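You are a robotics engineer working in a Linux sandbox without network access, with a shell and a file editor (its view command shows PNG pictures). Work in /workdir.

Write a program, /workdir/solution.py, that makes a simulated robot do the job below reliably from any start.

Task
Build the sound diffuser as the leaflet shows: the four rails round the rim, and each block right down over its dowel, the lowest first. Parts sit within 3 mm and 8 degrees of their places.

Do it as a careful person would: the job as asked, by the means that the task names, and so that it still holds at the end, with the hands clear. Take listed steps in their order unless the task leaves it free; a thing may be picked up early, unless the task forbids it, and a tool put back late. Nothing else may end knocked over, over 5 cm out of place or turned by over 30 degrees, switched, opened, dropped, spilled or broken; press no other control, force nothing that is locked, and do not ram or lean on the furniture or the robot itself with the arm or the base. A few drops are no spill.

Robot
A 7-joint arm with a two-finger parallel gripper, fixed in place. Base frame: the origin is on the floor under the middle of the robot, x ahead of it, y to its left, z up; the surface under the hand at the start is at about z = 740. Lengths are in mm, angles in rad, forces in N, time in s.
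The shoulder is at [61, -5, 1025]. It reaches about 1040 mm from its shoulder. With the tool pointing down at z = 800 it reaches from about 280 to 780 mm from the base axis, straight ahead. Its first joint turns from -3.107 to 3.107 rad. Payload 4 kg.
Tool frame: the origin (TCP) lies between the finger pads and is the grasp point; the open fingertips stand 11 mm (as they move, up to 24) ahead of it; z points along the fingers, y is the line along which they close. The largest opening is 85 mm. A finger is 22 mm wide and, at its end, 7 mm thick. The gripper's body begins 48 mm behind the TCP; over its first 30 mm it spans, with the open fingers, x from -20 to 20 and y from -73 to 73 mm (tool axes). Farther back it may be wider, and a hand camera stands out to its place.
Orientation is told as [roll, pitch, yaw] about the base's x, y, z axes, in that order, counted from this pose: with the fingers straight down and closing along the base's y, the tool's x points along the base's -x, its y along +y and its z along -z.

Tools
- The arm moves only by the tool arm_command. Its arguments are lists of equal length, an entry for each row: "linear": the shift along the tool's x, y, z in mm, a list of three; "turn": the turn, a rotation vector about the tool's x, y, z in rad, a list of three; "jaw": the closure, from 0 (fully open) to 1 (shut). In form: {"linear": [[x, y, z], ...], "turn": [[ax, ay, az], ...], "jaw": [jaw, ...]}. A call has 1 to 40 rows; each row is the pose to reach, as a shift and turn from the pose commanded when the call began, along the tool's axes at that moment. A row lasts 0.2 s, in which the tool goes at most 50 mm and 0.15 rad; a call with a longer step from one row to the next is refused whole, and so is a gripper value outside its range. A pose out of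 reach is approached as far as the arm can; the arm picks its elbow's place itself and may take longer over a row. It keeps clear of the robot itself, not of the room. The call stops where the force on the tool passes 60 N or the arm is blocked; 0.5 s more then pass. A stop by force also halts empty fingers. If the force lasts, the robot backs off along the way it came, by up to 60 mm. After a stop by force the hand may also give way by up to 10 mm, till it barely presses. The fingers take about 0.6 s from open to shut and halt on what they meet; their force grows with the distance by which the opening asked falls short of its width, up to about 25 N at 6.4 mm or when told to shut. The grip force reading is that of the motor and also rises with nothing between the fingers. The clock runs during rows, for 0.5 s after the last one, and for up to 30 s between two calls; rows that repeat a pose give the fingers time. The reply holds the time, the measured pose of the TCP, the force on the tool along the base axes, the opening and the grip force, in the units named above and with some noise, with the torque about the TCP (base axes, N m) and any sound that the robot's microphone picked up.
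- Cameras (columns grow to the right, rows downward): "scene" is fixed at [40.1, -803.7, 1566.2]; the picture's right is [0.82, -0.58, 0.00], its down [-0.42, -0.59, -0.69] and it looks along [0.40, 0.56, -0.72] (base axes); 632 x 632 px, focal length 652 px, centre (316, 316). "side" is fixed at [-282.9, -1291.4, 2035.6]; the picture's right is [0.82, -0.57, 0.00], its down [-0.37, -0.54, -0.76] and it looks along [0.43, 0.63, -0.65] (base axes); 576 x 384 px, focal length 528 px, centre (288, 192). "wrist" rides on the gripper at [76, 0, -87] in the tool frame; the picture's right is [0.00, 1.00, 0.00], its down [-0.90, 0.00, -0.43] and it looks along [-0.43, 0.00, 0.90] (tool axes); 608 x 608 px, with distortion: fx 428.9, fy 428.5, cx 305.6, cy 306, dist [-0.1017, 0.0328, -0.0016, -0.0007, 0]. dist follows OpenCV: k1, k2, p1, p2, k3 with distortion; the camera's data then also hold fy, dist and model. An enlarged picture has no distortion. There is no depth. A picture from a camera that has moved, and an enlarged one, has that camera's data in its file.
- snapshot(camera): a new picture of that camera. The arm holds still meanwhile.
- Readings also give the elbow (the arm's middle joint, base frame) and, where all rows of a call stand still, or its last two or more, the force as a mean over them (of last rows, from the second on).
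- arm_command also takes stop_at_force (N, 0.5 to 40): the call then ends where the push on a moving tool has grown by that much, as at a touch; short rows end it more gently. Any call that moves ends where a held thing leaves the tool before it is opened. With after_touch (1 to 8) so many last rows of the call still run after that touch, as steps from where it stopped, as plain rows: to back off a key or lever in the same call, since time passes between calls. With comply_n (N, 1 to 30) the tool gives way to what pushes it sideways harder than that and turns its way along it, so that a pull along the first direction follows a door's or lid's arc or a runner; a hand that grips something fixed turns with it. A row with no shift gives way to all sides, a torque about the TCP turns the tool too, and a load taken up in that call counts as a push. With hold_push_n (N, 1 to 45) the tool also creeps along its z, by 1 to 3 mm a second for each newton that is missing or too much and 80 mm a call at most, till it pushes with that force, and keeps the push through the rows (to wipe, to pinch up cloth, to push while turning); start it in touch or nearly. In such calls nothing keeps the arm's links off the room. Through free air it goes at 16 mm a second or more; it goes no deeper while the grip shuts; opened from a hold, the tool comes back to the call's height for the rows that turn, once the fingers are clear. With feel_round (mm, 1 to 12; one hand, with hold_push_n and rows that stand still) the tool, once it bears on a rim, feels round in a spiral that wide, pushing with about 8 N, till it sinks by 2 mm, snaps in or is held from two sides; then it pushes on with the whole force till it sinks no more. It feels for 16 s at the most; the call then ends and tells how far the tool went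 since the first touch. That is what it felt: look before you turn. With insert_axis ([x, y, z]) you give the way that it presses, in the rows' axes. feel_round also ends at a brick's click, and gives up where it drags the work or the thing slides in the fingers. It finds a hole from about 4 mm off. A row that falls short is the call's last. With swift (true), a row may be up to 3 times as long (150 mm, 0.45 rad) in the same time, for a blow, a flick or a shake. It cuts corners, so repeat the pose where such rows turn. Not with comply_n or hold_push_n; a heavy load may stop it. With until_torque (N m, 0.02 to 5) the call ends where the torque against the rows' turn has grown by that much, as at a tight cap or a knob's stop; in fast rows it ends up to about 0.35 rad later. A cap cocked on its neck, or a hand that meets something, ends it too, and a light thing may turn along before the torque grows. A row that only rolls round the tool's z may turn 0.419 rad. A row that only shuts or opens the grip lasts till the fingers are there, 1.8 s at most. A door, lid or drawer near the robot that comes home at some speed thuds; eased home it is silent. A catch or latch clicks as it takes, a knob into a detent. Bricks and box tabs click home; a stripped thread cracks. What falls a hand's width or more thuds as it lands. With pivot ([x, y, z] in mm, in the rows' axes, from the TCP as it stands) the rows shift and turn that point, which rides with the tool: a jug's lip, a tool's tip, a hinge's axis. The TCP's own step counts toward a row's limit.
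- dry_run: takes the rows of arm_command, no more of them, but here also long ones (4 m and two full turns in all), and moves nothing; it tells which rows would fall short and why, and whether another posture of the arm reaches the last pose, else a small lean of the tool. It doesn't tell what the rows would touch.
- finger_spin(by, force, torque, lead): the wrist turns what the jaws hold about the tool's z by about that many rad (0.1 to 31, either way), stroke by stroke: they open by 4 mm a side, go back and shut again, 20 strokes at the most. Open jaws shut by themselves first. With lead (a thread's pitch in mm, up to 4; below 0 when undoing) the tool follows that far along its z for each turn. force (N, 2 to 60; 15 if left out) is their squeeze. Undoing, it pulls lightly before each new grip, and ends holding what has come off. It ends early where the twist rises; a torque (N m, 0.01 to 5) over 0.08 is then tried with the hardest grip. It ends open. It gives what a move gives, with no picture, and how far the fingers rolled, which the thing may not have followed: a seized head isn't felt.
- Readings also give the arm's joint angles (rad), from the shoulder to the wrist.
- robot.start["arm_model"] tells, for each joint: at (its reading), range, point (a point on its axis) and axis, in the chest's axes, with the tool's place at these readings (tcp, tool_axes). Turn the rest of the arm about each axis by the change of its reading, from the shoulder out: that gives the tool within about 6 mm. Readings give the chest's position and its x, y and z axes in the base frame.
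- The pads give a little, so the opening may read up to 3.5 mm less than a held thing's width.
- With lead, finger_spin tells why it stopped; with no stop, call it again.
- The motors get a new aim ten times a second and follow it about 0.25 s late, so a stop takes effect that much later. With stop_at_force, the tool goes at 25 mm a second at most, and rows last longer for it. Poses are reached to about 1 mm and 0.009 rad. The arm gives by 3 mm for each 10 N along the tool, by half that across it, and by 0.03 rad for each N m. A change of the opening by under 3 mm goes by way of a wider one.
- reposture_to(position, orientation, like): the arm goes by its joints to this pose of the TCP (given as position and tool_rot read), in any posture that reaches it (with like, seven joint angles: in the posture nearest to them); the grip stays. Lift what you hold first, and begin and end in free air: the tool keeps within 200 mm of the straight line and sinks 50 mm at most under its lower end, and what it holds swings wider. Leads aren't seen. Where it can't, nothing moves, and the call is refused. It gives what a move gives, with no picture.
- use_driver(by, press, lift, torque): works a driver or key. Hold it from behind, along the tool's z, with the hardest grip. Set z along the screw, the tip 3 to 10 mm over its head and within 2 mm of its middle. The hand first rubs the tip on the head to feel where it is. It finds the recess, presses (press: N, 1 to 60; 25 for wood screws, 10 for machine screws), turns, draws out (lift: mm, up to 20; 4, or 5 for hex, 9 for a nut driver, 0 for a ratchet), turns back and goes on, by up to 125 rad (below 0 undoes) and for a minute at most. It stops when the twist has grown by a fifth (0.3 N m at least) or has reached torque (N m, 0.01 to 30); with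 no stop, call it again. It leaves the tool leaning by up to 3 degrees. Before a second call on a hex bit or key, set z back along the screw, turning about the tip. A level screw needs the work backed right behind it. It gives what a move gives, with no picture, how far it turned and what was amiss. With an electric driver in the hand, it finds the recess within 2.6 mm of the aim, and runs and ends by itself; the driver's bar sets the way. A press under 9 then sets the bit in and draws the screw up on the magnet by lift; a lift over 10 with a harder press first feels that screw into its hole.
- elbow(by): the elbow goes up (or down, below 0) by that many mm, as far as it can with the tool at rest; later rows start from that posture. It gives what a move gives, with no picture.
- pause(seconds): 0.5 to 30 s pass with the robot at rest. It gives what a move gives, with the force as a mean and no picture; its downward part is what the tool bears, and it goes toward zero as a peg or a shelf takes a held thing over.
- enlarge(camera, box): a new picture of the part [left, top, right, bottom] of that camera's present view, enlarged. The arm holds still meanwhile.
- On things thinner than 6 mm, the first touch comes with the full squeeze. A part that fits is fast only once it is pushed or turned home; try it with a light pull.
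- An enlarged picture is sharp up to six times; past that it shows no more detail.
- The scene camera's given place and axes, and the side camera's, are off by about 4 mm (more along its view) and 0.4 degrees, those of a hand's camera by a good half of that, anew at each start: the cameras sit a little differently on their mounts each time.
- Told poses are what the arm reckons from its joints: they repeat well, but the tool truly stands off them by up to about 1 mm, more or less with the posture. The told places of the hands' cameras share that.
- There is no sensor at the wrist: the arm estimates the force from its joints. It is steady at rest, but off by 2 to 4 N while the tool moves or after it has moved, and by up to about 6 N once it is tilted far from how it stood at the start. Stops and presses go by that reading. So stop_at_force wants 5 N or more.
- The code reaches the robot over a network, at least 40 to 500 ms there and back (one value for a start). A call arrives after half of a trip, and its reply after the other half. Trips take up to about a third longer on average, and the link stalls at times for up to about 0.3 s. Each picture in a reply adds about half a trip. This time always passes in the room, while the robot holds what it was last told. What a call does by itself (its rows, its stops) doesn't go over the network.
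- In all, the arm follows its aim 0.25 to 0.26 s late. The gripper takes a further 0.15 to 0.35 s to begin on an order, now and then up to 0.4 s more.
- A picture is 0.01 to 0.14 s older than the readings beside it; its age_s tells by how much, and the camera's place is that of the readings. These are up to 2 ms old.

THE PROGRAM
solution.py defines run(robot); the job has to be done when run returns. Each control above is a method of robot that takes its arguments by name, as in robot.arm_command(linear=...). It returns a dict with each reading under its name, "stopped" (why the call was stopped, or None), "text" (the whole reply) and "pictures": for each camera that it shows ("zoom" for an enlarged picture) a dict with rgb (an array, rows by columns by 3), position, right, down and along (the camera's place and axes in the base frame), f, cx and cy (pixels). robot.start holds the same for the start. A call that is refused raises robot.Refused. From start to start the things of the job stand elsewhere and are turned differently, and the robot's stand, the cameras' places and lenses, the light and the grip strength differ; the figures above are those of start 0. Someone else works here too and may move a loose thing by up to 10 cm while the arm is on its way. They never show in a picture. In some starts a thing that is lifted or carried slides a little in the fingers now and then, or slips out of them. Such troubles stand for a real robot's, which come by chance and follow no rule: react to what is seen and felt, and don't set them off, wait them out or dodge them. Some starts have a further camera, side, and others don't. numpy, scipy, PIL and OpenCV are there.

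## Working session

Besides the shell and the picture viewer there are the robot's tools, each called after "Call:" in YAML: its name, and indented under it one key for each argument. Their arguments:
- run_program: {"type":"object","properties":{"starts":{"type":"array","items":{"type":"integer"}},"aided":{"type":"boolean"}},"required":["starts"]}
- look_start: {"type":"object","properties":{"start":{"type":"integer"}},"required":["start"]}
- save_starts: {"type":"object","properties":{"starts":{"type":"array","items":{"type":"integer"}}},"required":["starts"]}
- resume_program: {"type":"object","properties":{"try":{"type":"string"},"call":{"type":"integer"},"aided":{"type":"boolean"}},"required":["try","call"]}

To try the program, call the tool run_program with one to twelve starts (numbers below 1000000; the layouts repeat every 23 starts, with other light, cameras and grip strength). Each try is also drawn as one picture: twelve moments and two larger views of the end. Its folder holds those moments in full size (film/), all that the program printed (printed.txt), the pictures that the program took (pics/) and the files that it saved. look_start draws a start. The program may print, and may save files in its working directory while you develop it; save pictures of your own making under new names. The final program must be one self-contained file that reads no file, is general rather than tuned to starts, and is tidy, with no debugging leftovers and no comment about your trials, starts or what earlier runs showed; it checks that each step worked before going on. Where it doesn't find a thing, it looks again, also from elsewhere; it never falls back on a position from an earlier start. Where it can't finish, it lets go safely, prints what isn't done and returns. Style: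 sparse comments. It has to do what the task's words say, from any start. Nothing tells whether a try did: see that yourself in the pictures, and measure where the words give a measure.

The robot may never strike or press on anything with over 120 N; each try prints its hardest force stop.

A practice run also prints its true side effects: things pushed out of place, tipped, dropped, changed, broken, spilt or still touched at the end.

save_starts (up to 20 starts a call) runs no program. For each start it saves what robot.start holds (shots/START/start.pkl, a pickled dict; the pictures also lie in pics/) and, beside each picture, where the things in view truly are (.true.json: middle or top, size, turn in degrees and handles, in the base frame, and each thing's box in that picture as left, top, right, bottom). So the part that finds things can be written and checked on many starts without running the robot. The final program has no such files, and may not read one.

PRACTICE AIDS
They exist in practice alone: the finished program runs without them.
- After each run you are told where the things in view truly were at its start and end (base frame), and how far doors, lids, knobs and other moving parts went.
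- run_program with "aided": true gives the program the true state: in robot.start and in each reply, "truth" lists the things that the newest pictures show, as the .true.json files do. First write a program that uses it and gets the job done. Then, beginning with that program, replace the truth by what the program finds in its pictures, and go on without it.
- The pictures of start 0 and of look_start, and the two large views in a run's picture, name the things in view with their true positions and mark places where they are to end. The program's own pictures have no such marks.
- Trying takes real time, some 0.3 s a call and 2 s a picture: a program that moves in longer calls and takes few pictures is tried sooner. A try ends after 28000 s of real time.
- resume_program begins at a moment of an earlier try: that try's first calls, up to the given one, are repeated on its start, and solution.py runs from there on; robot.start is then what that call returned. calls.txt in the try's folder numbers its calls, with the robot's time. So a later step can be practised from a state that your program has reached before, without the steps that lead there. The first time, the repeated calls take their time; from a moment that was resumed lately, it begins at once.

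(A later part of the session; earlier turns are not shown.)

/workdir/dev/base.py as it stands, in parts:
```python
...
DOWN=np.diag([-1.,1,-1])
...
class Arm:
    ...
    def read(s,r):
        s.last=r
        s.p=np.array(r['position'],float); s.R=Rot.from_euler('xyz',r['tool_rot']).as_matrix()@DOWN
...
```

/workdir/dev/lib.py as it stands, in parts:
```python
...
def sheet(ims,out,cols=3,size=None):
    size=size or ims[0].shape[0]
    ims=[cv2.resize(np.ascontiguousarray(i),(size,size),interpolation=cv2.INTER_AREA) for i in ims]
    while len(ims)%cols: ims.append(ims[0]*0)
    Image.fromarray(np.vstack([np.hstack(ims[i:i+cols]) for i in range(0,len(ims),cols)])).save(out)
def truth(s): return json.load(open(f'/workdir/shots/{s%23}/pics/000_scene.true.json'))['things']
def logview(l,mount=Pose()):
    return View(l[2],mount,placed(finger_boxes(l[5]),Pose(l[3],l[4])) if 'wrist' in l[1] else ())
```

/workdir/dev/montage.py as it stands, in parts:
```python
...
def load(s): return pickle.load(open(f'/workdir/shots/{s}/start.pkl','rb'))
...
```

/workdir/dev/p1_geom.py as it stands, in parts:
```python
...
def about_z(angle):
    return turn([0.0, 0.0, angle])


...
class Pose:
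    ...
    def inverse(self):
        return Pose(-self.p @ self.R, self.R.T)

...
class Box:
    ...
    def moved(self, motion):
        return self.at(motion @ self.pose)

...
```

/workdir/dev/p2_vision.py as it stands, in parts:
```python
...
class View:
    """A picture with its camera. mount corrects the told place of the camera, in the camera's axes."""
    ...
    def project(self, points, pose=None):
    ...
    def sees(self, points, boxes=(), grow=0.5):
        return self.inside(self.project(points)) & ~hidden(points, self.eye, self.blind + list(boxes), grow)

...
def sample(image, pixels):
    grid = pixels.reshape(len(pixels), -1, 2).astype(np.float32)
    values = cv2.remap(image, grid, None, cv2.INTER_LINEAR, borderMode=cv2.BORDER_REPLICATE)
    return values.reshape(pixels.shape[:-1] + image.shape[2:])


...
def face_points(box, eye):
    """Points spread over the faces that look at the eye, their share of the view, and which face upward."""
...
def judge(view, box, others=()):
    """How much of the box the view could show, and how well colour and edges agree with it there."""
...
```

```bash
cd /workdir/dev; cat lib.py; cat base.py; cat t3.py; cat ../solution.py
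```

```text
import glob, pickle, json, time, sys
for _f in sorted(glob.glob('/workdir/dev/p[0-9]_*.py')): exec(compile(open(_f).read(),_f,'exec'))
from PIL import Image
np.set_printoptions(suppress=True,precision=2,linewidth=160)
def draw(view,boxes,col=(0,255,0),im=None,k=1):
    if im is None: im=cv2.resize(view.rgb.astype(np.uint8),None,fx=k,fy=k,interpolation=cv2.INTER_CUBIC)
    for b in boxes:
        C=b.corners()
        for i in range(8):
            for j in range(i):
                if (Box.SIGNS[i]!=Box.SIGNS[j]).sum()==1:
                    P=C[i]+np.linspace(0,1,9)[:,None]*(C[j]-C[i])
                    P=P[view.pose.into(P)[:,2]>10]
                    if len(P)>1: cv2.polylines(im,[np.int32(((view.project(P)+.5)*k-.5)*4)],False,col,1,cv2.LINE_AA,2)
    return im
def sheet(ims,out,cols=3,size=None):
    size=size or ims[0].shape[0]
    ims=[cv2.resize(np.ascontiguousarray(i),(size,size),interpolation=cv2.INTER_AREA) for i in ims]
    while len(ims)%cols: ims.append(ims[0]*0)
    Image.fromarray(np.vstack([np.hstack(ims[i:i+cols]) for i in range(0,len(ims),cols)])).save(out)
def truth(s): return json.load(open(f'/workdir/shots/{s%23}/pics/000_scene.true.json'))['things']
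def logview(l,mount=Pose()):
    return View(l[2],mount,placed(finger_boxes(l[5]),Pose(l[3],l[4])) if 'wrist' in l[1] else ())
import numpy as np, cv2, pickle
from scipy.spatial.transform import Rotation as Rot
DOWN=np.diag([-1.,1,-1])
def rotz(a): return Rot.from_rotvec([0,0,a]).as_matrix()
def roty(a): return Rot.from_rotvec([0,a,0]).as_matrix()
def hand(yaw,tilt=0.): return rotz(yaw)@roty(-tilt)@DOWN
class Arm:
    def __init__(s,robot):
        s.r=robot; s.jaw=0.; s.read(robot.start); s.log=[]
    def read(s,r):
        s.last=r
        s.p=np.array(r['position'],float); s.R=Rot.from_euler('xyz',r['tool_rot']).as_matrix()@DOWN
    def rows(s,way,step=45,turn=0.14):
        L=[];T=[];p,R=s.p,s.R
        for q,Q in way:
            q=np.array(q,float); Q=R if Q is None else Q
            w=Rot.from_matrix(R.T@Q).as_rotvec()
            n=max(1,int(np.ceil(max(np.linalg.norm(q-p)/step,np.linalg.norm(w)/turn))))
            for i in range(1,n+1):
                L.append((s.R.T@(p+(q-p)*i/n-s.p)).tolist())
                T.append(Rot.from_matrix(s.R.T@R@Rot.from_rotvec(w*i/n).as_matrix()).as_rotvec().tolist())
            p,R=q,Q
        return L,T
    def go(s,way,step=45,jaw=None,hold=0,**kw):
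        if jaw is not None: s.jaw=jaw
        L,T=s.rows(way,step)
        L+=[L[-1]]*hold; T+=[T[-1]]*hold
        r=s.r.arm_command(linear=L,turn=T,jaw=[s.jaw]*len(L),**kw)
        s.read(r)
        q,Q=way[-1]
        e=np.round(s.p-np.array(q),1)
        er=np.round(Rot.from_matrix(s.R@Q.T).as_rotvec(),3) if Q is not None else None
        print('go t',r['t'],np.round(q,1),'err',e,er,'F',r['ft_force'],'w',r['gripper_width'],r['finger_force'],'stop',r['stopped'],'q',r['joint angles'],r.get("joints allow a turn about the tool's z of"))
        return r
    def snap(s,cam='wrist',tag=''):
        p=s.r.snapshot(camera=cam)['pictures'][cam]
        s.log.append((tag,cam,p,s.p.copy(),s.R.copy(),s.last['gripper_width'])); return p
    def zoom(s,cam,box,tag=''):
        p=s.r.enlarge(camera=cam,box=[int(b) for b in box])['pictures']['zoom']
        s.log.append((tag,cam+'zoom',p,s.p.copy(),s.R.copy(),s.last['gripper_width'])); return p
    def save(s): pickle.dump(s.log,open('log.pkl','wb'))
def proj(p,X):
    X=np.atleast_2d(X)-np.array(p['position'])
    c=X@np.array([p['right'],p['down'],p['along']]).T
    x,y=c[:,0]/c[:,2],c[:,1]/c[:,2]
    if 'dist' in p:
        k1,k2,p1,p2,k3=p['dist']; r2=x*x+y*y; g=1+k1*r2+k2*r2*r2
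        x,y=x*g+2*p1*x*y+p2*(r2+2*x*x), y*g+p1*(r2+2*y*y)+2*p2*x*y
    return np.c_[p['f']*x+p['cx'],p.get('fy',p['f'])*y+p['cy']]
exec(open('/workdir/dev/lib.py').read())
def compare(s,parts):
    out=[]
    for t in truth(s)[1:]:
        kind='rail' if 'rail' in t['name'] else t['name'].split()[0]
        c=[p for p in parts if p.kind==kind]
        if not c: out.append((99,99)); continue
        p=min(c,key=lambda p:norm(p.p[:2]-t['centre'][:2]))
        out.append((norm(p.p[:2]-t['centre'][:2]),abs(np.degrees(wrap(p.pose.yaw-np.radians(t['yaw']),np.pi/2)))))
    return np.max(out,axis=0)
if __name__=='__main__':
  ims=[]
  for s in (7,11,12,15,36,21):
    L=pickle.load(open(f'/workdir/runs/007_start{s}/log.pkl','rb'))
    t=time.time()
    V=[logview(l) for l in L[1:]]; sc=logview(L[0])
    g=[b for v in V[:5] for b in guesses(v,'board',[],TABLE)]
    for b in g: b.quality=max(Edges(v,[],all_dowels(b),[],3).agreeing(3).sum() for v in V[:5])
    board=max(g,key=lambda b:b.quality)
    use=[v for v in V if v.sees(all_dowels(board)).sum()>3]
    mount,board,ag=calibrate(use,board,[])
    for v in V: v.pose=v.told@mount
    t1=time.time()
    leaf=find_leaflet([sc]+[v for v in V if v.sees(board.p[None]+about_z(bearing(board.p))@[250,0,50])[0]],board)
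    t2=time.time()
    known=[board,leaf]
    G=[b for kind in STEPS for v in V for b in guesses(v,kind,known,TABLE)]
    t3=time.time()
    parts=pick_out(V,G,known)
    print(s,'mount',mount.p,np.degrees(turn_of(mount.R)),'board',board.p,round(ag,2),'leaf',round(leaf.quality,2),len(G),[sum(p.kind==k for p in parts) for k in STEPS],'err',compare(s,parts),'minq',np.sort([p.quality for p in parts])[:4],'t',np.diff([t,t1,t2,t3,time.time()]))
    ims.append(draw(sc,parts+known))
  sheet(ims,'/workdir/view/m1.png',3,560)
import numpy as np, cv2, pickle
from scipy.spatial.transform import Rotation as Rot
DOWN=np.diag([-1.,1,-1])
def rotz(a): return Rot.from_rotvec([0,0,a]).as_matrix()
def roty(a): return Rot.from_rotvec([0,a,0]).as_matrix()
def hand(yaw,tilt=0.): return rotz(yaw)@roty(-tilt)@DOWN
class Arm:
    def __init__(s,robot):
        s.r=robot; s.jaw=0.; s.read(robot.start); s.log=[]
    def read(s,r):
        s.last=r
        s.p=np.array(r['position'],float); s.R=Rot.from_euler('xyz',r['tool_rot']).as_matrix()@DOWN
    def rows(s,way,step=45,turn=0.14):
        L=[];T=[];p,R=s.p,s.R
        for q,Q in way:
            q=np.array(q,float); Q=R if Q is None else Q
            w=Rot.from_matrix(R.T@Q).as_rotvec()
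            n=max(1,int(np.ceil(max(np.linalg.norm(q-p)/step,np.linalg.norm(w)/turn))))
            for i in range(1,n+1):
                L.append((s.R.T@(p+(q-p)*i/n-s.p)).tolist())
                T.append(Rot.from_matrix(s.R.T@R@Rot.from_rotvec(w*i/n).as_matrix()).as_rotvec().tolist())
            p,R=q,Q
        return L,T
    def go(s,way,step=45,jaw=None,hold=0,**kw):
        if jaw is not None: s.jaw=jaw
        L,T=s.rows(way,step)
        L+=[L[-1]]*hold; T+=[T[-1]]*hold
        r=s.r.arm_command(linear=L,turn=T,jaw=[s.jaw]*len(L),**kw)
        s.read(r)
        q,Q=way[-1]
        e=np.round(s.p-np.array(q),1)
        er=np.round(Rot.from_matrix(s.R@Q.T).as_rotvec(),3) if Q is not None else None
        print('go t',r['t'],np.round(q,1),'err',e,er,'F',r['ft_force'],'w',r['gripper_width'],r['finger_force'],'stop',r['stopped'],'q',r['joint angles'],r.get("joints allow a turn about the tool's z of"))
        return r
    def snap(s,cam='wrist',tag=''):
        p=s.r.snapshot(camera=cam)['pictures'][cam]
        s.log.append((tag,cam,p,s.p.copy(),s.R.copy(),s.last['gripper_width'])); return p
    def zoom(s,cam,box,tag=''):
        p=s.r.enlarge(camera=cam,box=[int(b) for b in box])['pictures']['zoom']
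        s.log.append((tag,cam+'zoom',p,s.p.copy(),s.R.copy(),s.last['gripper_width'])); return p
    def save(s): pickle.dump(s.log,open('log.pkl','wb'))
def proj(p,X):
    X=np.atleast_2d(X)-np.array(p['position'])
    c=X@np.array([p['right'],p['down'],p['along']]).T
    x,y=c[:,0]/c[:,2],c[:,1]/c[:,2]
    if 'dist' in p:
        k1,k2,p1,p2,k3=p['dist']; r2=x*x+y*y; g=1+k1*r2+k2*r2*r2
        x,y=x*g+2*p1*x*y+p2*(r2+2*x*x), y*g+p1*(r2+2*y*y)+2*p2*x*y
    return np.c_[p['f']*x+p['cx'],p.get('fy',p['f'])*y+p['cy']]
def view(target,dist,az,off):
    R=hand(az,off-0.2)
    axis=R@np.array([-np.sin(0.2),0,np.cos(0.2)])
    return np.array(target)-axis*dist-R@np.array([76,0,-87]),R
def run(robot):
    a=Arm(robot); sc=robot.start['pictures']['scene']
    a.log.append(('start','scene',sc,a.p,a.R,85))
    im=cv2.GaussianBlur(sc['rgb'].astype(np.float32),(0,0),1)+4
    v,u=np.nonzero((im[...,0]<0.6*im[...,1])&(im[...,0]<0.6*im[...,2]))
    d=np.c_[(u-sc['cx'])/sc['f'],(v-sc['cy'])/sc['f'],np.ones(len(u))]@np.array([sc['right'],sc['down'],sc['along']])
    X=sc['position']+d*((780-sc['position'][2])/d[:,2:])
    X=X[np.hypot(X[:,0],X[:,1])<1100]
    b=np.arctan2(X[:,1],X[:,0]-60); mid=np.mean(np.percentile(b,[10,90])); print('mid',mid,len(b))
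    def polar(r,b,z): return [60+r*np.cos(b),r*np.sin(b),z]
    b0=np.arctan2(a.p[1],a.p[0]-60)
    a.go([(polar(400,b0,1100),None)])
    R=hand(b0+0.3)
    rot=Rot.from_matrix(R@DOWN.T).as_euler('xyz')
    try:
        r=robot.reposture_to(position=polar(400,b0,1100),orientation=rot.tolist(),like=[b0,0.15,0,1.55,0,1.45,0.3-np.pi]); a.read(r); print('repost',r['t'],r['joint angles'],r['stopped'])
    except robot.Refused as e: print('refused',e)
    offs=[-0.9,-0.45,0,0.45,0.85]
    plan=[(470,460,0.14,o) for o in offs]+[(800,520,0.52,o) for o in offs[::-1]]
    for r,dist,off,o in plan:
        P,R=view(polar(r,mid+o,740),dist,mid+o+0.2,off)
        b1=np.arctan2(a.p[1],a.p[0]-60)
        way=[(P,R)]
        if abs(b1-mid-o)>0.7:
            m=(b1+mid+o)/2; way=[(polar(400,m,1100),hand(m+0.25))]+way
        a.go(way)
        a.snap(tag='survey')
    a.save()
```

```bash
cd /workdir; python3 dev/t3.py; ls view; ls runs/007_start7 runs/007_start7/pics | head -50
```

```text
7 mount [-1.86 -0.25  0.29] [ 0.14  0.14 -0.29] board [ 496.8  -193.57  749.86] 0.91 leaf 0.76 165 [4, 6, 4, 4, 4] err [1.63 0.67] minq [0.57 0.58 0.6  0.65] t [1.08 0.94 3.24 2.14]
11 mount [-0.27 -0.36  0.07] [-0.07 -0.02 -0.11] board [ 518.47 -185.14  749.8 ] 0.95 leaf 0.61 222 [4, 8, 4, 4, 4] err [2.   0.55] minq [0.46 0.52 0.55 0.61] t [1.31 0.79 3.54 4.14]
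12 mount [-2.15  0.73  0.93] [ 0.17 -0.17  0.1 ] board [ 564.33 -295.    748.5 ] 0.91 leaf 0.67 205 [4, 6, 4, 4, 4] err [8.35 1.68] minq [0.46 0.5  0.54 0.57] t [1.92 1.26 4.31 3.07]
15 mount [-0.54 -0.37  0.88] [ 0.08 -0.14 -0.22] board [ 457.17 -465.62  749.08] 0.85 leaf 0.75 174 [4, 4, 3, 4, 4] err [104.12   6.03] minq [0.58 0.61 0.61 0.64] t [1.14 0.74 3.39 2.46]
36 mount [ 0.15 -2.73  0.82] [ 0.15 -0.24 -0.29] board [ 502.07 -221.33  750.91] 0.95 leaf 0.75 246 [4, 5, 2, 4, 4] err [82.66 24.  ] minq [0.46 0.47 0.47 0.49] t [1.22 0.93 4.18 3.62]
21 mount [-1.47  1.45 -1.81] [ 0.28  0.08 -0.2 ] board [393.3  -71.53 747.3 ] 0.79 leaf 0.5 180 [4, 4, 4, 4, 4] err [3.3  1.09] minq [0.5  0.51 0.54 0.55] t [0.97 0.58 4.04 3.05]
m1.png
m2.png
runs/007_start7:
calls.txt
film
film.png
log.pkl
pics
printed.txt
solution.py

runs/007_start7/pics:
000_scene.json
000_scene.png
000_side.json
000_side.png
000_wrist.json
000_wrist.png
005_wrist.json
005_wrist.png
008_wrist.json
008_wrist.png
010_wrist.json
010_wrist.png
013_wrist.json
013_wrist.png
015_wrist.json
015_wrist.png
018_wrist.json
018_wrist.png
020_wrist.json
020_wrist.png
023_wrist.json
023_wrist.png
025_wrist.json
025_wrist.png
028_wrist.json
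028_wrist.png
```

View /workdir/view/m1.png

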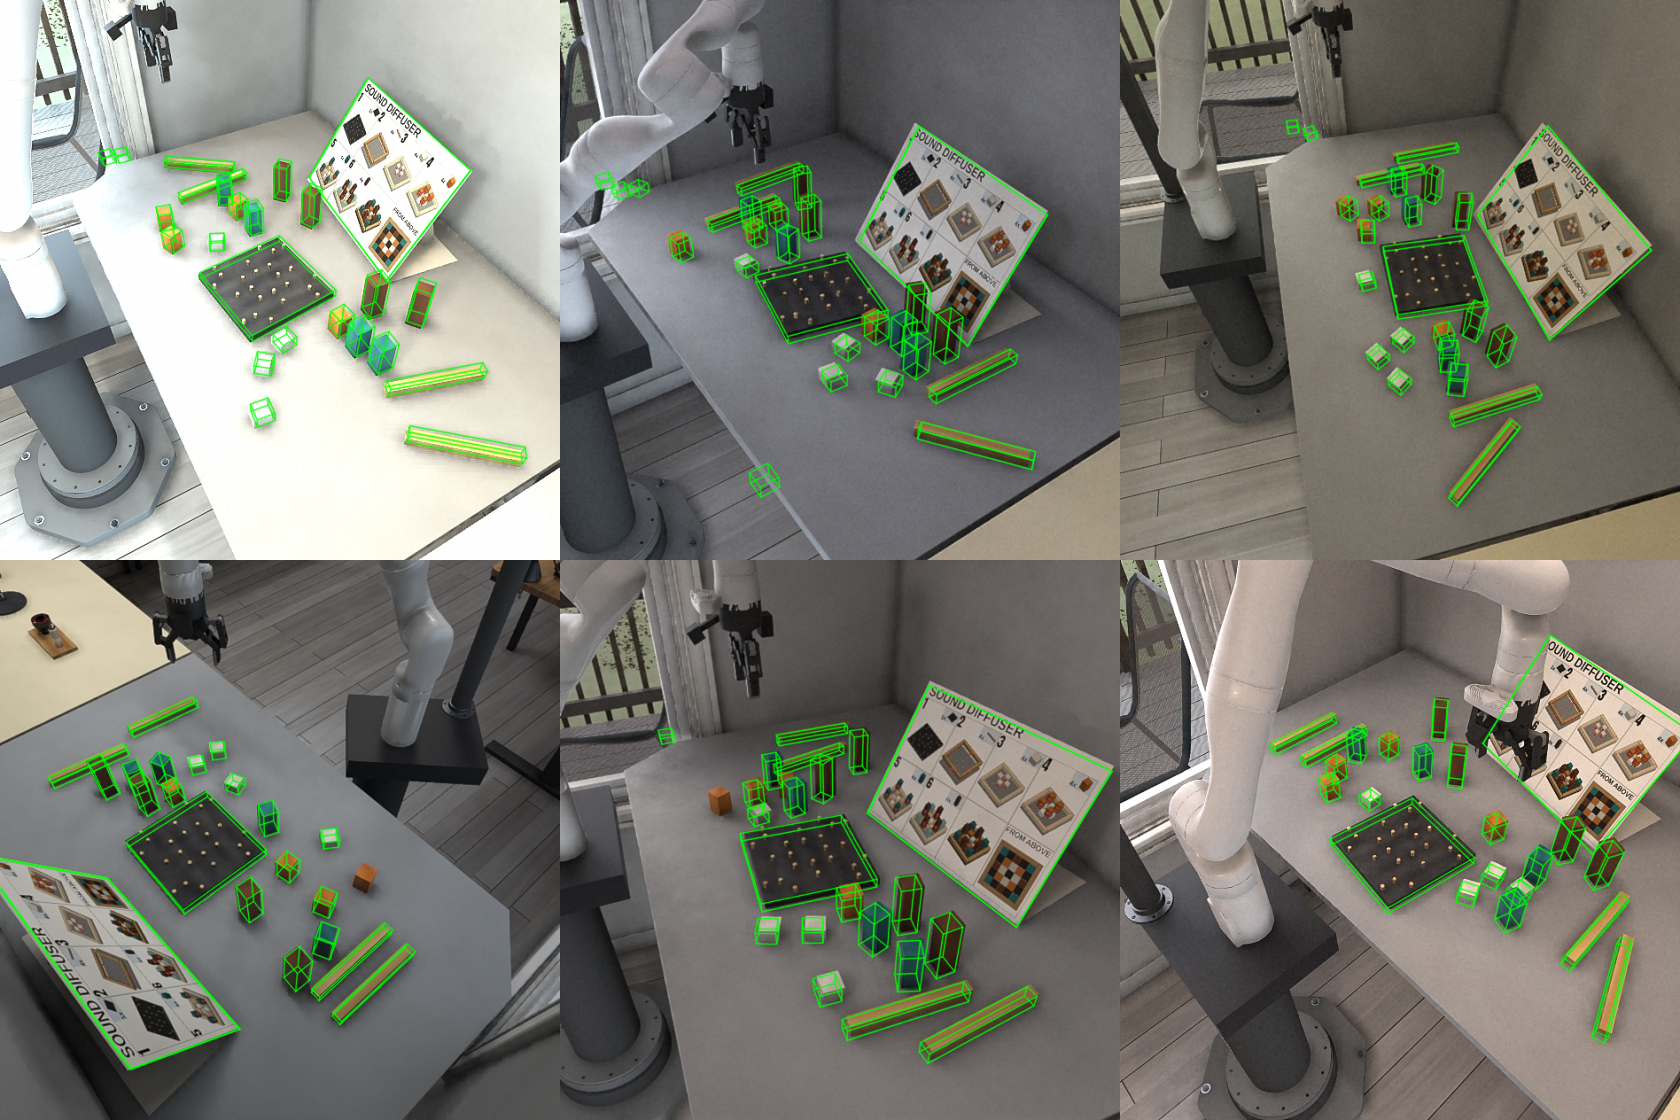

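```bash
cd /workdir; cat > dev/t4.py <<'E'
exec(open('/workdir/dev/lib.py').read())
ims=[]
for s in (15,36):
    L=pickle.load(open(f'/workdir/runs/007_start{s}/log.pkl','rb'))
    V=[logview(l) for l in L[1:]]
    for t in truth(s):
        if 'orange' in t['name']:
            b=Box(Pose(t['centre'],about_z(np.radians(t['yaw']))),kind='orange')
            for i,v in enumerate(V):
                pts,sh,up=face_points(b,v.eye)
                if v.sees(pts).mean()>.9:
                    px=v.project(pts[up]); px2=v.project(pts[~up])
                    print(s,t['name'],i,'top',np.round([np.median(sample(x,px)) for x in (v.red,v.yellow,v.light)],2),'side',np.round([np.median(sample(x,px2)) for x in (v.red,v.yellow,v.light)],2) if len(px2) else '', np.round(judge(v,b.moved(fit([v],[b],FLAT,(4,2))[0])),2), np.exp(v.grey).round())
    ims+= [V[i].rgb.astype(np.uint8) for i in (1,2,3)]
sheet(ims,'view/m1.png',3,560)
E
python3 dev/t4.py
```

```text
15 orange block 2 top [ 0.52  0.77 -0.45] side [ 0.43  0.47 -0.81] [1.   0.91] [120. 122. 121.]
15 orange block 3 top [ 0.53  0.84 -0.27] side [ 0.42  0.45 -0.59] [1.   0.92] [110. 112. 111.]
15 orange block 4 top [ 0.51  0.87 -0.09] side [ 0.44  0.52 -0.47] [1.  0.9] [106. 108. 107.]
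15 orange block 0 top [ 0.52  0.87 -0.26] side [ 0.34  0.3  -0.83] [0.91 0.89] [135. 136. 135.]
15 orange block 1 top [ 0.51  0.87 -0.23] side [ 0.45  0.45 -0.68] [1.   0.93] [122. 123. 123.]
15 orange block 2 top [ 0.52  0.87 -0.25] side [ 0.44  0.45 -0.68] [1.   0.93] [120. 122. 121.]
15 orange block 2 top [ 0.54  0.79 -0.46] side [ 0.35  0.28 -0.67] [1.   0.89] [120. 122. 121.]
15 orange block 3 top [ 0.54  0.82 -0.16] side [ 0.42  0.43 -0.39] [1.   0.91] [110. 112. 111.]
15 orange block 2 top [ 0.51  0.55 -0.32] side [ 0.2   0.12 -0.53] [1.   0.44] [120. 122. 121.]
15 orange block 3 top [ 0.53  0.71 -0.38] side [ 0.16  0.09 -0.41] [1.   0.71] [110. 112. 111.]
15 orange block 4 top [ 0.54  0.83 -0.15] side [ 0.41  0.39 -0.37] [1.  0.9] [106. 108. 107.]
36 orange block 2 top [ 0.46  0.56 -0.02] side [ 0.01  0.01 -0.09] [1.   0.25] [122. 120. 118.]
36 orange block 3 top [0.47 0.71 0.19] side [ 0.12  0.09 -0.23] [1.   0.85] [96. 94. 93.]
36 orange block 1 top [ 0.52  0.84 -0.24] side [ 0.41  0.47 -0.44] [1.   0.88] [123. 121. 119.]
36 orange block 2 top [ 0.51  0.82 -0.22] side [ 0.46  0.54 -0.36] [1.   0.95] [122. 120. 118.]
36 orange block 8 top [ 0.51  0.8  -0.13] side [ 0.31  0.29 -0.4 ] [0.99 0.95] [114. 111. 109.]
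36 orange block 2 top [ 0.49  0.65 -0.24] side [ 0.1   0.06 -0.26] [1.   0.23] [122. 120. 118.]
36 orange block 3 top [0.5  0.7  0.01] side  [1.   0.38] [96. 94. 93.]
36 orange block 4 top [ 0.52  0.78 -0.11] side [ 0.42  0.47 -0.02] [1.   0.96] [103. 101. 101.]
36 orange block 2 top [ 0.51  0.74 -0.35] side [ 0.3   0.24 -0.53] [1.   0.44] [122. 120. 118.]
36 orange block 3 top [ 0.53  0.76 -0.14] side [ 0.03  0.02 -0.32] [1.   0.28] [96. 94. 93.]
36 orange block 4 top [ 0.55  0.82 -0.23] side [ 0.46  0.52 -0.51] [1.   0.95] [103. 101. 101.]
```

View /workdir/view/m1.png

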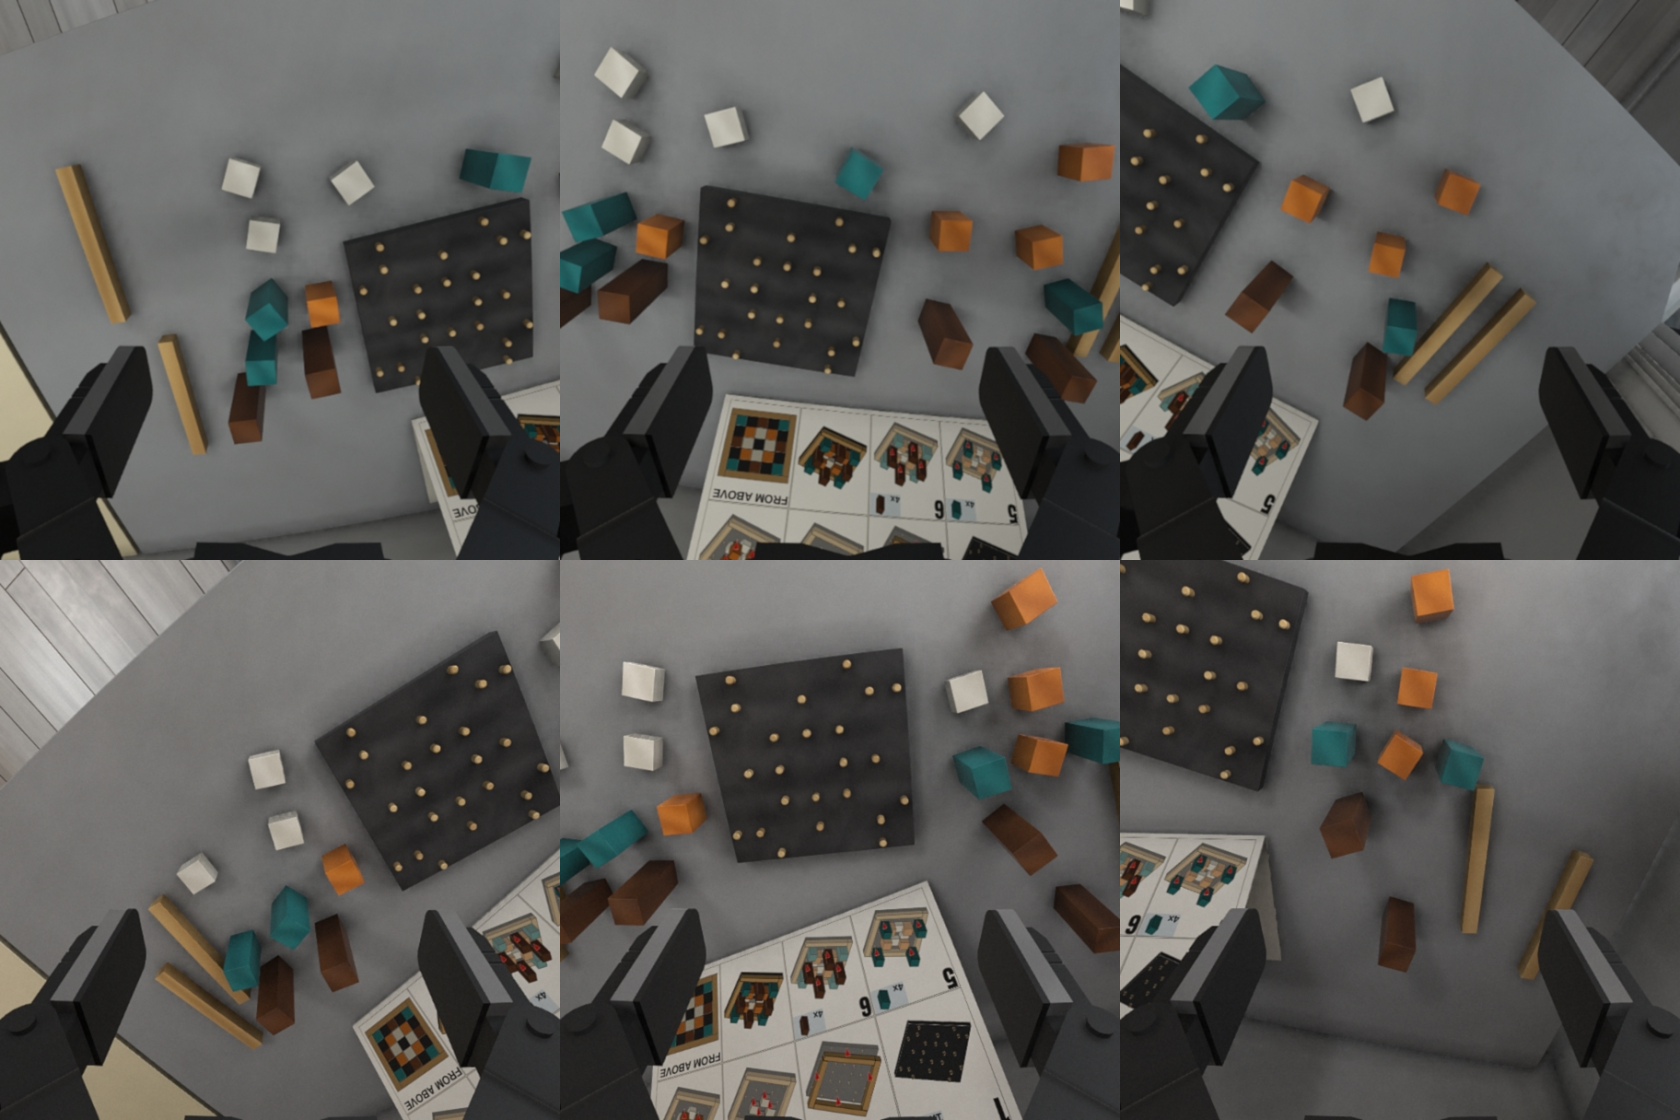

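```bash
cd /workdir; df -h . | tail -1; cat > dev/t4.py <<'E'
exec(open('/workdir/dev/lib.py').read())
for s in range(0,40,3):
    st=pickle.load(open(f'shots/{s}/start.pkl','rb'))
    if s==0:
        print(st.keys()); print(json.dumps(st['arm_model'],default=lambda x:np.asarray(x).tolist())[:1800]); print({k:v for k,v in st['pictures']['wrist'].items() if k!='rgb'})
    tool=Pose(st['position'],Rotation.from_euler('xyz',st['tool_rot']).as_matrix()@DOWN)
    v=View(st['pictures']['wrist']); c=tool.inverse()@v.told
    print(s,c.p,np.round(c.R[:,2],4),v.focal,v.shape,st['chest position'],np.round(st['joint angles'],2), list(st['pictures']))
E
python3 dev/t4.py; cat runs/007_start12/printed.txt | cut -c1-260; cat runs/007_start12/calls.txt | cut -c1-200 | head
```

```text
/dev/vda        252G  1.8G   80G   3% /
dict_keys(['stopped', 'text', 't', 'position', 'tool_rot', 'ft_force', 'torque', 'gripper_width', 'finger_force', 'joint angles', 'elbow', 'chest position', 'chest axes', 'pictures', 'arm_model'])
{"at": [0.19565, 0.22707, 0.65537, 1.49069, -0.13823, 1.47027, -2.6803], "range": [[-3.05433, 3.05433], [-2.19911, 2.19911], [-3.05433, 3.05433], [0.03491, 2.53073], [-3.05433, 3.05433], [-2.04204, 2.04204], [-3.05433, 3.05433]], "point": [[60.0, 0.0, -128.4], [61.0, -5.3, 0.0], [108.7, -2.3, 205.0], [157.9, 12.6, 409.1], [346.4, -74.0, 387.4], [440.8, -120.8, 376.8], [441.0, -120.7, 209.4]], "axis": [[0.0, 0.0, 1.0], [-0.1944, 0.9809, 0.0], [-0.2208, -0.0438, -0.9743], [0.4284, 0.8931, -0.1372], [-0.891, 0.4428, 0.0999], [0.445, 0.8955, -0.0001], [-0.0004, 0.0003, 1.0]], "slides": [false, false, false, false, false, false, false], "tcp": [441.0, -120.7, 67.3], "tool_axes": [[-1.0, -0.0001, -0.0004], [-0.0001, 1.0, -0.0003], [0.0004, -0.0003, -1.0]]}
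{'position': array([ 365.2, -120.7, 1178.9]), 'right': array([-0.,  1., -0.]), 'down': array([0.9 , 0.  , 0.43]), 'along': array([ 0.43, -0.  , -0.9 ]), 'f': 428.9, 'cx': 305.6, 'cy': 306.0, 'fy': 428.5, 'dist': array([-0.1 ,  0.03, -0.  , -0.  ,  0.  ]), 'model': 'radial', 'age_s': 0.043}
0 [ 75.8   0.  -86.7] [-0.43 -0.    0.9 ] [428.9 428.5] (608, 608) [-0.1, -0.1, 1024.8] [ 0.2   0.23  0.66  1.49 -0.14  1.47 -2.68] ['scene', 'wrist', 'side']
3 [ 75.7   0.3 -86.8] [-0.43  0.    0.9 ] [428.9 428.5] (608, 608) [-0.0, -0.0, 1024.8] [ 0.28  0.49  0.74  1.35 -0.33  1.42 -2.7 ] ['scene', 'wrist', 'side']
6 [ 75.73  -0.42 -87.05] [-0.43  0.    0.9 ] [428.9 428.5] (608, 608) [0.1, 0.1, 1024.8] [-0.18  0.47  0.63  1.23 -0.27  1.52 -2.37] ['scene', 'wrist', 'side']
9 [ 75.5   0.  -86.5] [-0.43 -0.    0.9 ] [428.9 428.5] (608, 608) [-0.1, -0.2, 1024.7] [ 0.39  0.51 -0.35  1.4   0.18  1.26  2.39] ['scene', 'wrist', 'side']
12 [ 75.93   0.15 -86.75] [-0.43 -0.    0.9 ] [428.9 428.5] (608, 608) [0.0, 0.1, 1024.9] [-0.2   0.32 -0.83  1.49  0.24  1.43  2.5 ] ['scene', 'wrist', 'side']
15 [ 76.   -0.4 -86.8] [-0.43  0.    0.9 ] [428.9 428.5] (608, 608) [0.2, -0.1, 1024.9] [-1.23  0.48  0.29  1.4  -0.14  1.28 -1.61] ['scene', 'wrist', 'side']
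18 [ 75.7   -0.15 -87.  ] [-0.43 -0.    0.9 ] [428.9 428.5] (608, 608) [0.0, 0.0, 1024.7] [ 0.79  0.27 -0.12  1.69  0.03  1.18  2.23] ['scene', 'wrist', 'side']
21 [ 75.7   -0.15 -86.9 ] [-0.43  0.    0.9 ] [428.9 428.5] (608, 608) [0.1, -0.1, 1024.7] [-0.03  0.51  0.65  1.44 -0.31  1.3  -2.44] ['scene', 'wrist', 'side']
24 [ 75.88  -0.52 -87.05] [-0.43  0.    0.9 ] [428.9 428.5] (608, 608) [-0.1, 0.1, 1025.0] [ 0.    0.36  0.64  1.43 -0.21  1.43 -2.5 ] ['scene', 'wrist', 'side']
27 [ 75.8    0.35 -86.7 ] [-0.43  0.    0.9 ] [428.9 428.5] (608, 608) [0.0, -0.1, 1024.9] [-0.03  0.35 -0.66  1.69  0.23  1.18  2.45] ['scene', 'wrist', 'side']
30 [ 75.5   -0.25 -86.9 ] [-0.43  0.    0.9 ] [428.9 428.5] (608, 608) [0.1, -0.1, 1024.8] [-0.52  0.62 -0.92  1.41  0.49  1.35  2.73] ['scene', 'wrist', 'side']
33 [ 75.23  -0.18 -86.85] [-0.43  0.    0.9 ] [428.9 428.5] (608, 608) [0.0, -0.1, 1024.9] [ 0.93  0.3  -0.    1.6   0.    1.24  2.21] ['scene', 'wrist', 'side']
36 [ 75.4    0.07 -86.8 ] [-0.43 -0.    0.9 ] [428.9 428.5] (608, 608) [-0.0, 0.1, 1024.8] [ 2.14 -0.88  1.32  1.63  0.85  1.72  2.36] ['scene', 'wrist', 'side']
39 [ 75.63  -0.08 -86.95] [-0.43 -0.    0.9 ] [428.9 428.5] (608, 608) [-0.1, 0.0, 1024.8] [-0.04  0.23  0.42  1.56 -0.1   1.37 -2.67] ['scene', 'wrist', 'side']
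mid -0.40438800470269487 1505
go t 1.3 [ 427.9  157.  1100. ] err [ 0.1 -0.1 -0.3] None F [0.3, 1.4, 0.2] w 85.2 0.0 stop None q [-0.202, 0.3, -0.834, 1.431, 0.223, 1.504, 2.517] [5.76, -1.222]
repost 17.5 [0.426, 0.206, 0.033, 1.45, -0.009, 1.485, -2.834] None
go t 22.2 [ 186.6 -459.2 1104.1] err [2.9 0.2 0.9] [-0.004 -0.002  0.003] F [0.4, -0.1, -2.9] w 85.2 0.0 stop None q [-0.866, 0.497, 0.784, 1.124, -0.321, 1.696, -2.681] [0.698, -6.283]
go t 24.8 [ 373.8 -358.4 1104.1] err [-0.8 -1.5 -0.1] [ 0.001  0.001 -0.004] F [0.5, 1.1, -0.9] w 85.2 0.0 stop None q [-0.485, 0.482, 0.663, 1.117, -0.265, 1.686, -2.724] [0.349, -6.283]
go t 26.7 [ 498.4 -186.2 1104.1] err [-1.2  0.9 -0.5] [-0.002  0.001  0.004] F [0.4, 0.8, 0.6] w 85.2 0.0 stop None q [-0.098, 0.459, 0.527, 1.124, -0.201, 1.669, -2.773] [0.349, -6.283]
go t 28.5 [ 535.8   23.  1104.1] err [0.2 0.2 1.5] [ 0.003 -0.004  0.   ] F [1.1, 0.2, -0.7] w 85.2 0.0 stop None q [0.246, 0.445, 0.342, 1.112, -0.129, 1.662, -2.834] [0.349, -6.283]
go t 31.0 [ 489.3  206.5 1104.1] err [ 0.8 -0.6 -0.1] [ 0.001  0.002 -0.002] F [0.7, 0.6, -1.8] w 85.2 0.0 stop None q [0.569, 0.443, 0.211, 1.105, -0.077, 1.66, -2.878] [0.175, -6.283]
go t 33.3 [ 655.   249.2 1132.6] err [-0.4  0.9 -0.1] [-0.004  0.002  0.002] F [0.1, 1.3, 0.1] w 85.2 0.1 stop None q [0.435, 0.614, 0.204, 0.773, -0.227, 1.463, -2.791] [0.349, -6.283]
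go t 35.3 [ 705.1   -2.2 1132.6] err [ 0.2 -0.  -0.8] [ 0.005 -0.001  0.002] F [0.9, 2.6, -0.2] w 85.2 0.1 stop None q [0.058, 0.614, 0.274, 0.784, -0.284, 1.464, -2.761] [0.349, -6.283]
go t 37.5 [ 639.9 -282.5 1132.6] err [-0.9  0.   0.1] [-0.002  0.001 -0.004] F [1.3, 2.5, -0.4] w 85.2 0.0 stop None q [-0.335, 0.618, 0.407, 0.789, -0.363, 1.477, -2.73] [0.349, -6.109]
go t 39.7 [ 459.3 -506.6 1132.6] err [ 0.  -0.3  0.5] [ 0.004 -0.001  0.002] F [1.3, 1.5, 0.3] w 85.2 0.0 stop None q [-0.749, 0.635, 0.52, 0.777, -0.449, 1.503, -2.693] [0.349, -6.109]
go t 41.9 [ 199.2 -629.9 1132.6] err [ 0.4  0.1 -0.7] [-0.003 -0.001  0.003] F [1.6, 1.7, 0.3] w 85.2 0.1 stop None q [-1.161, 0.635, 0.602, 0.801, -0.499, 1.494, -2.665] [0.349, -6.109]
1 1.3 s arm_command
2 17.5 s reposture_to
3 22.2 s arm_command
4 22.4 s snapshot
5 24.8 s arm_command
6 24.9 s snapshot
7 26.7 s arm_command
8 26.8 s snapshot
9 28.5 s arm_command
10 28.6 s snapshot
```

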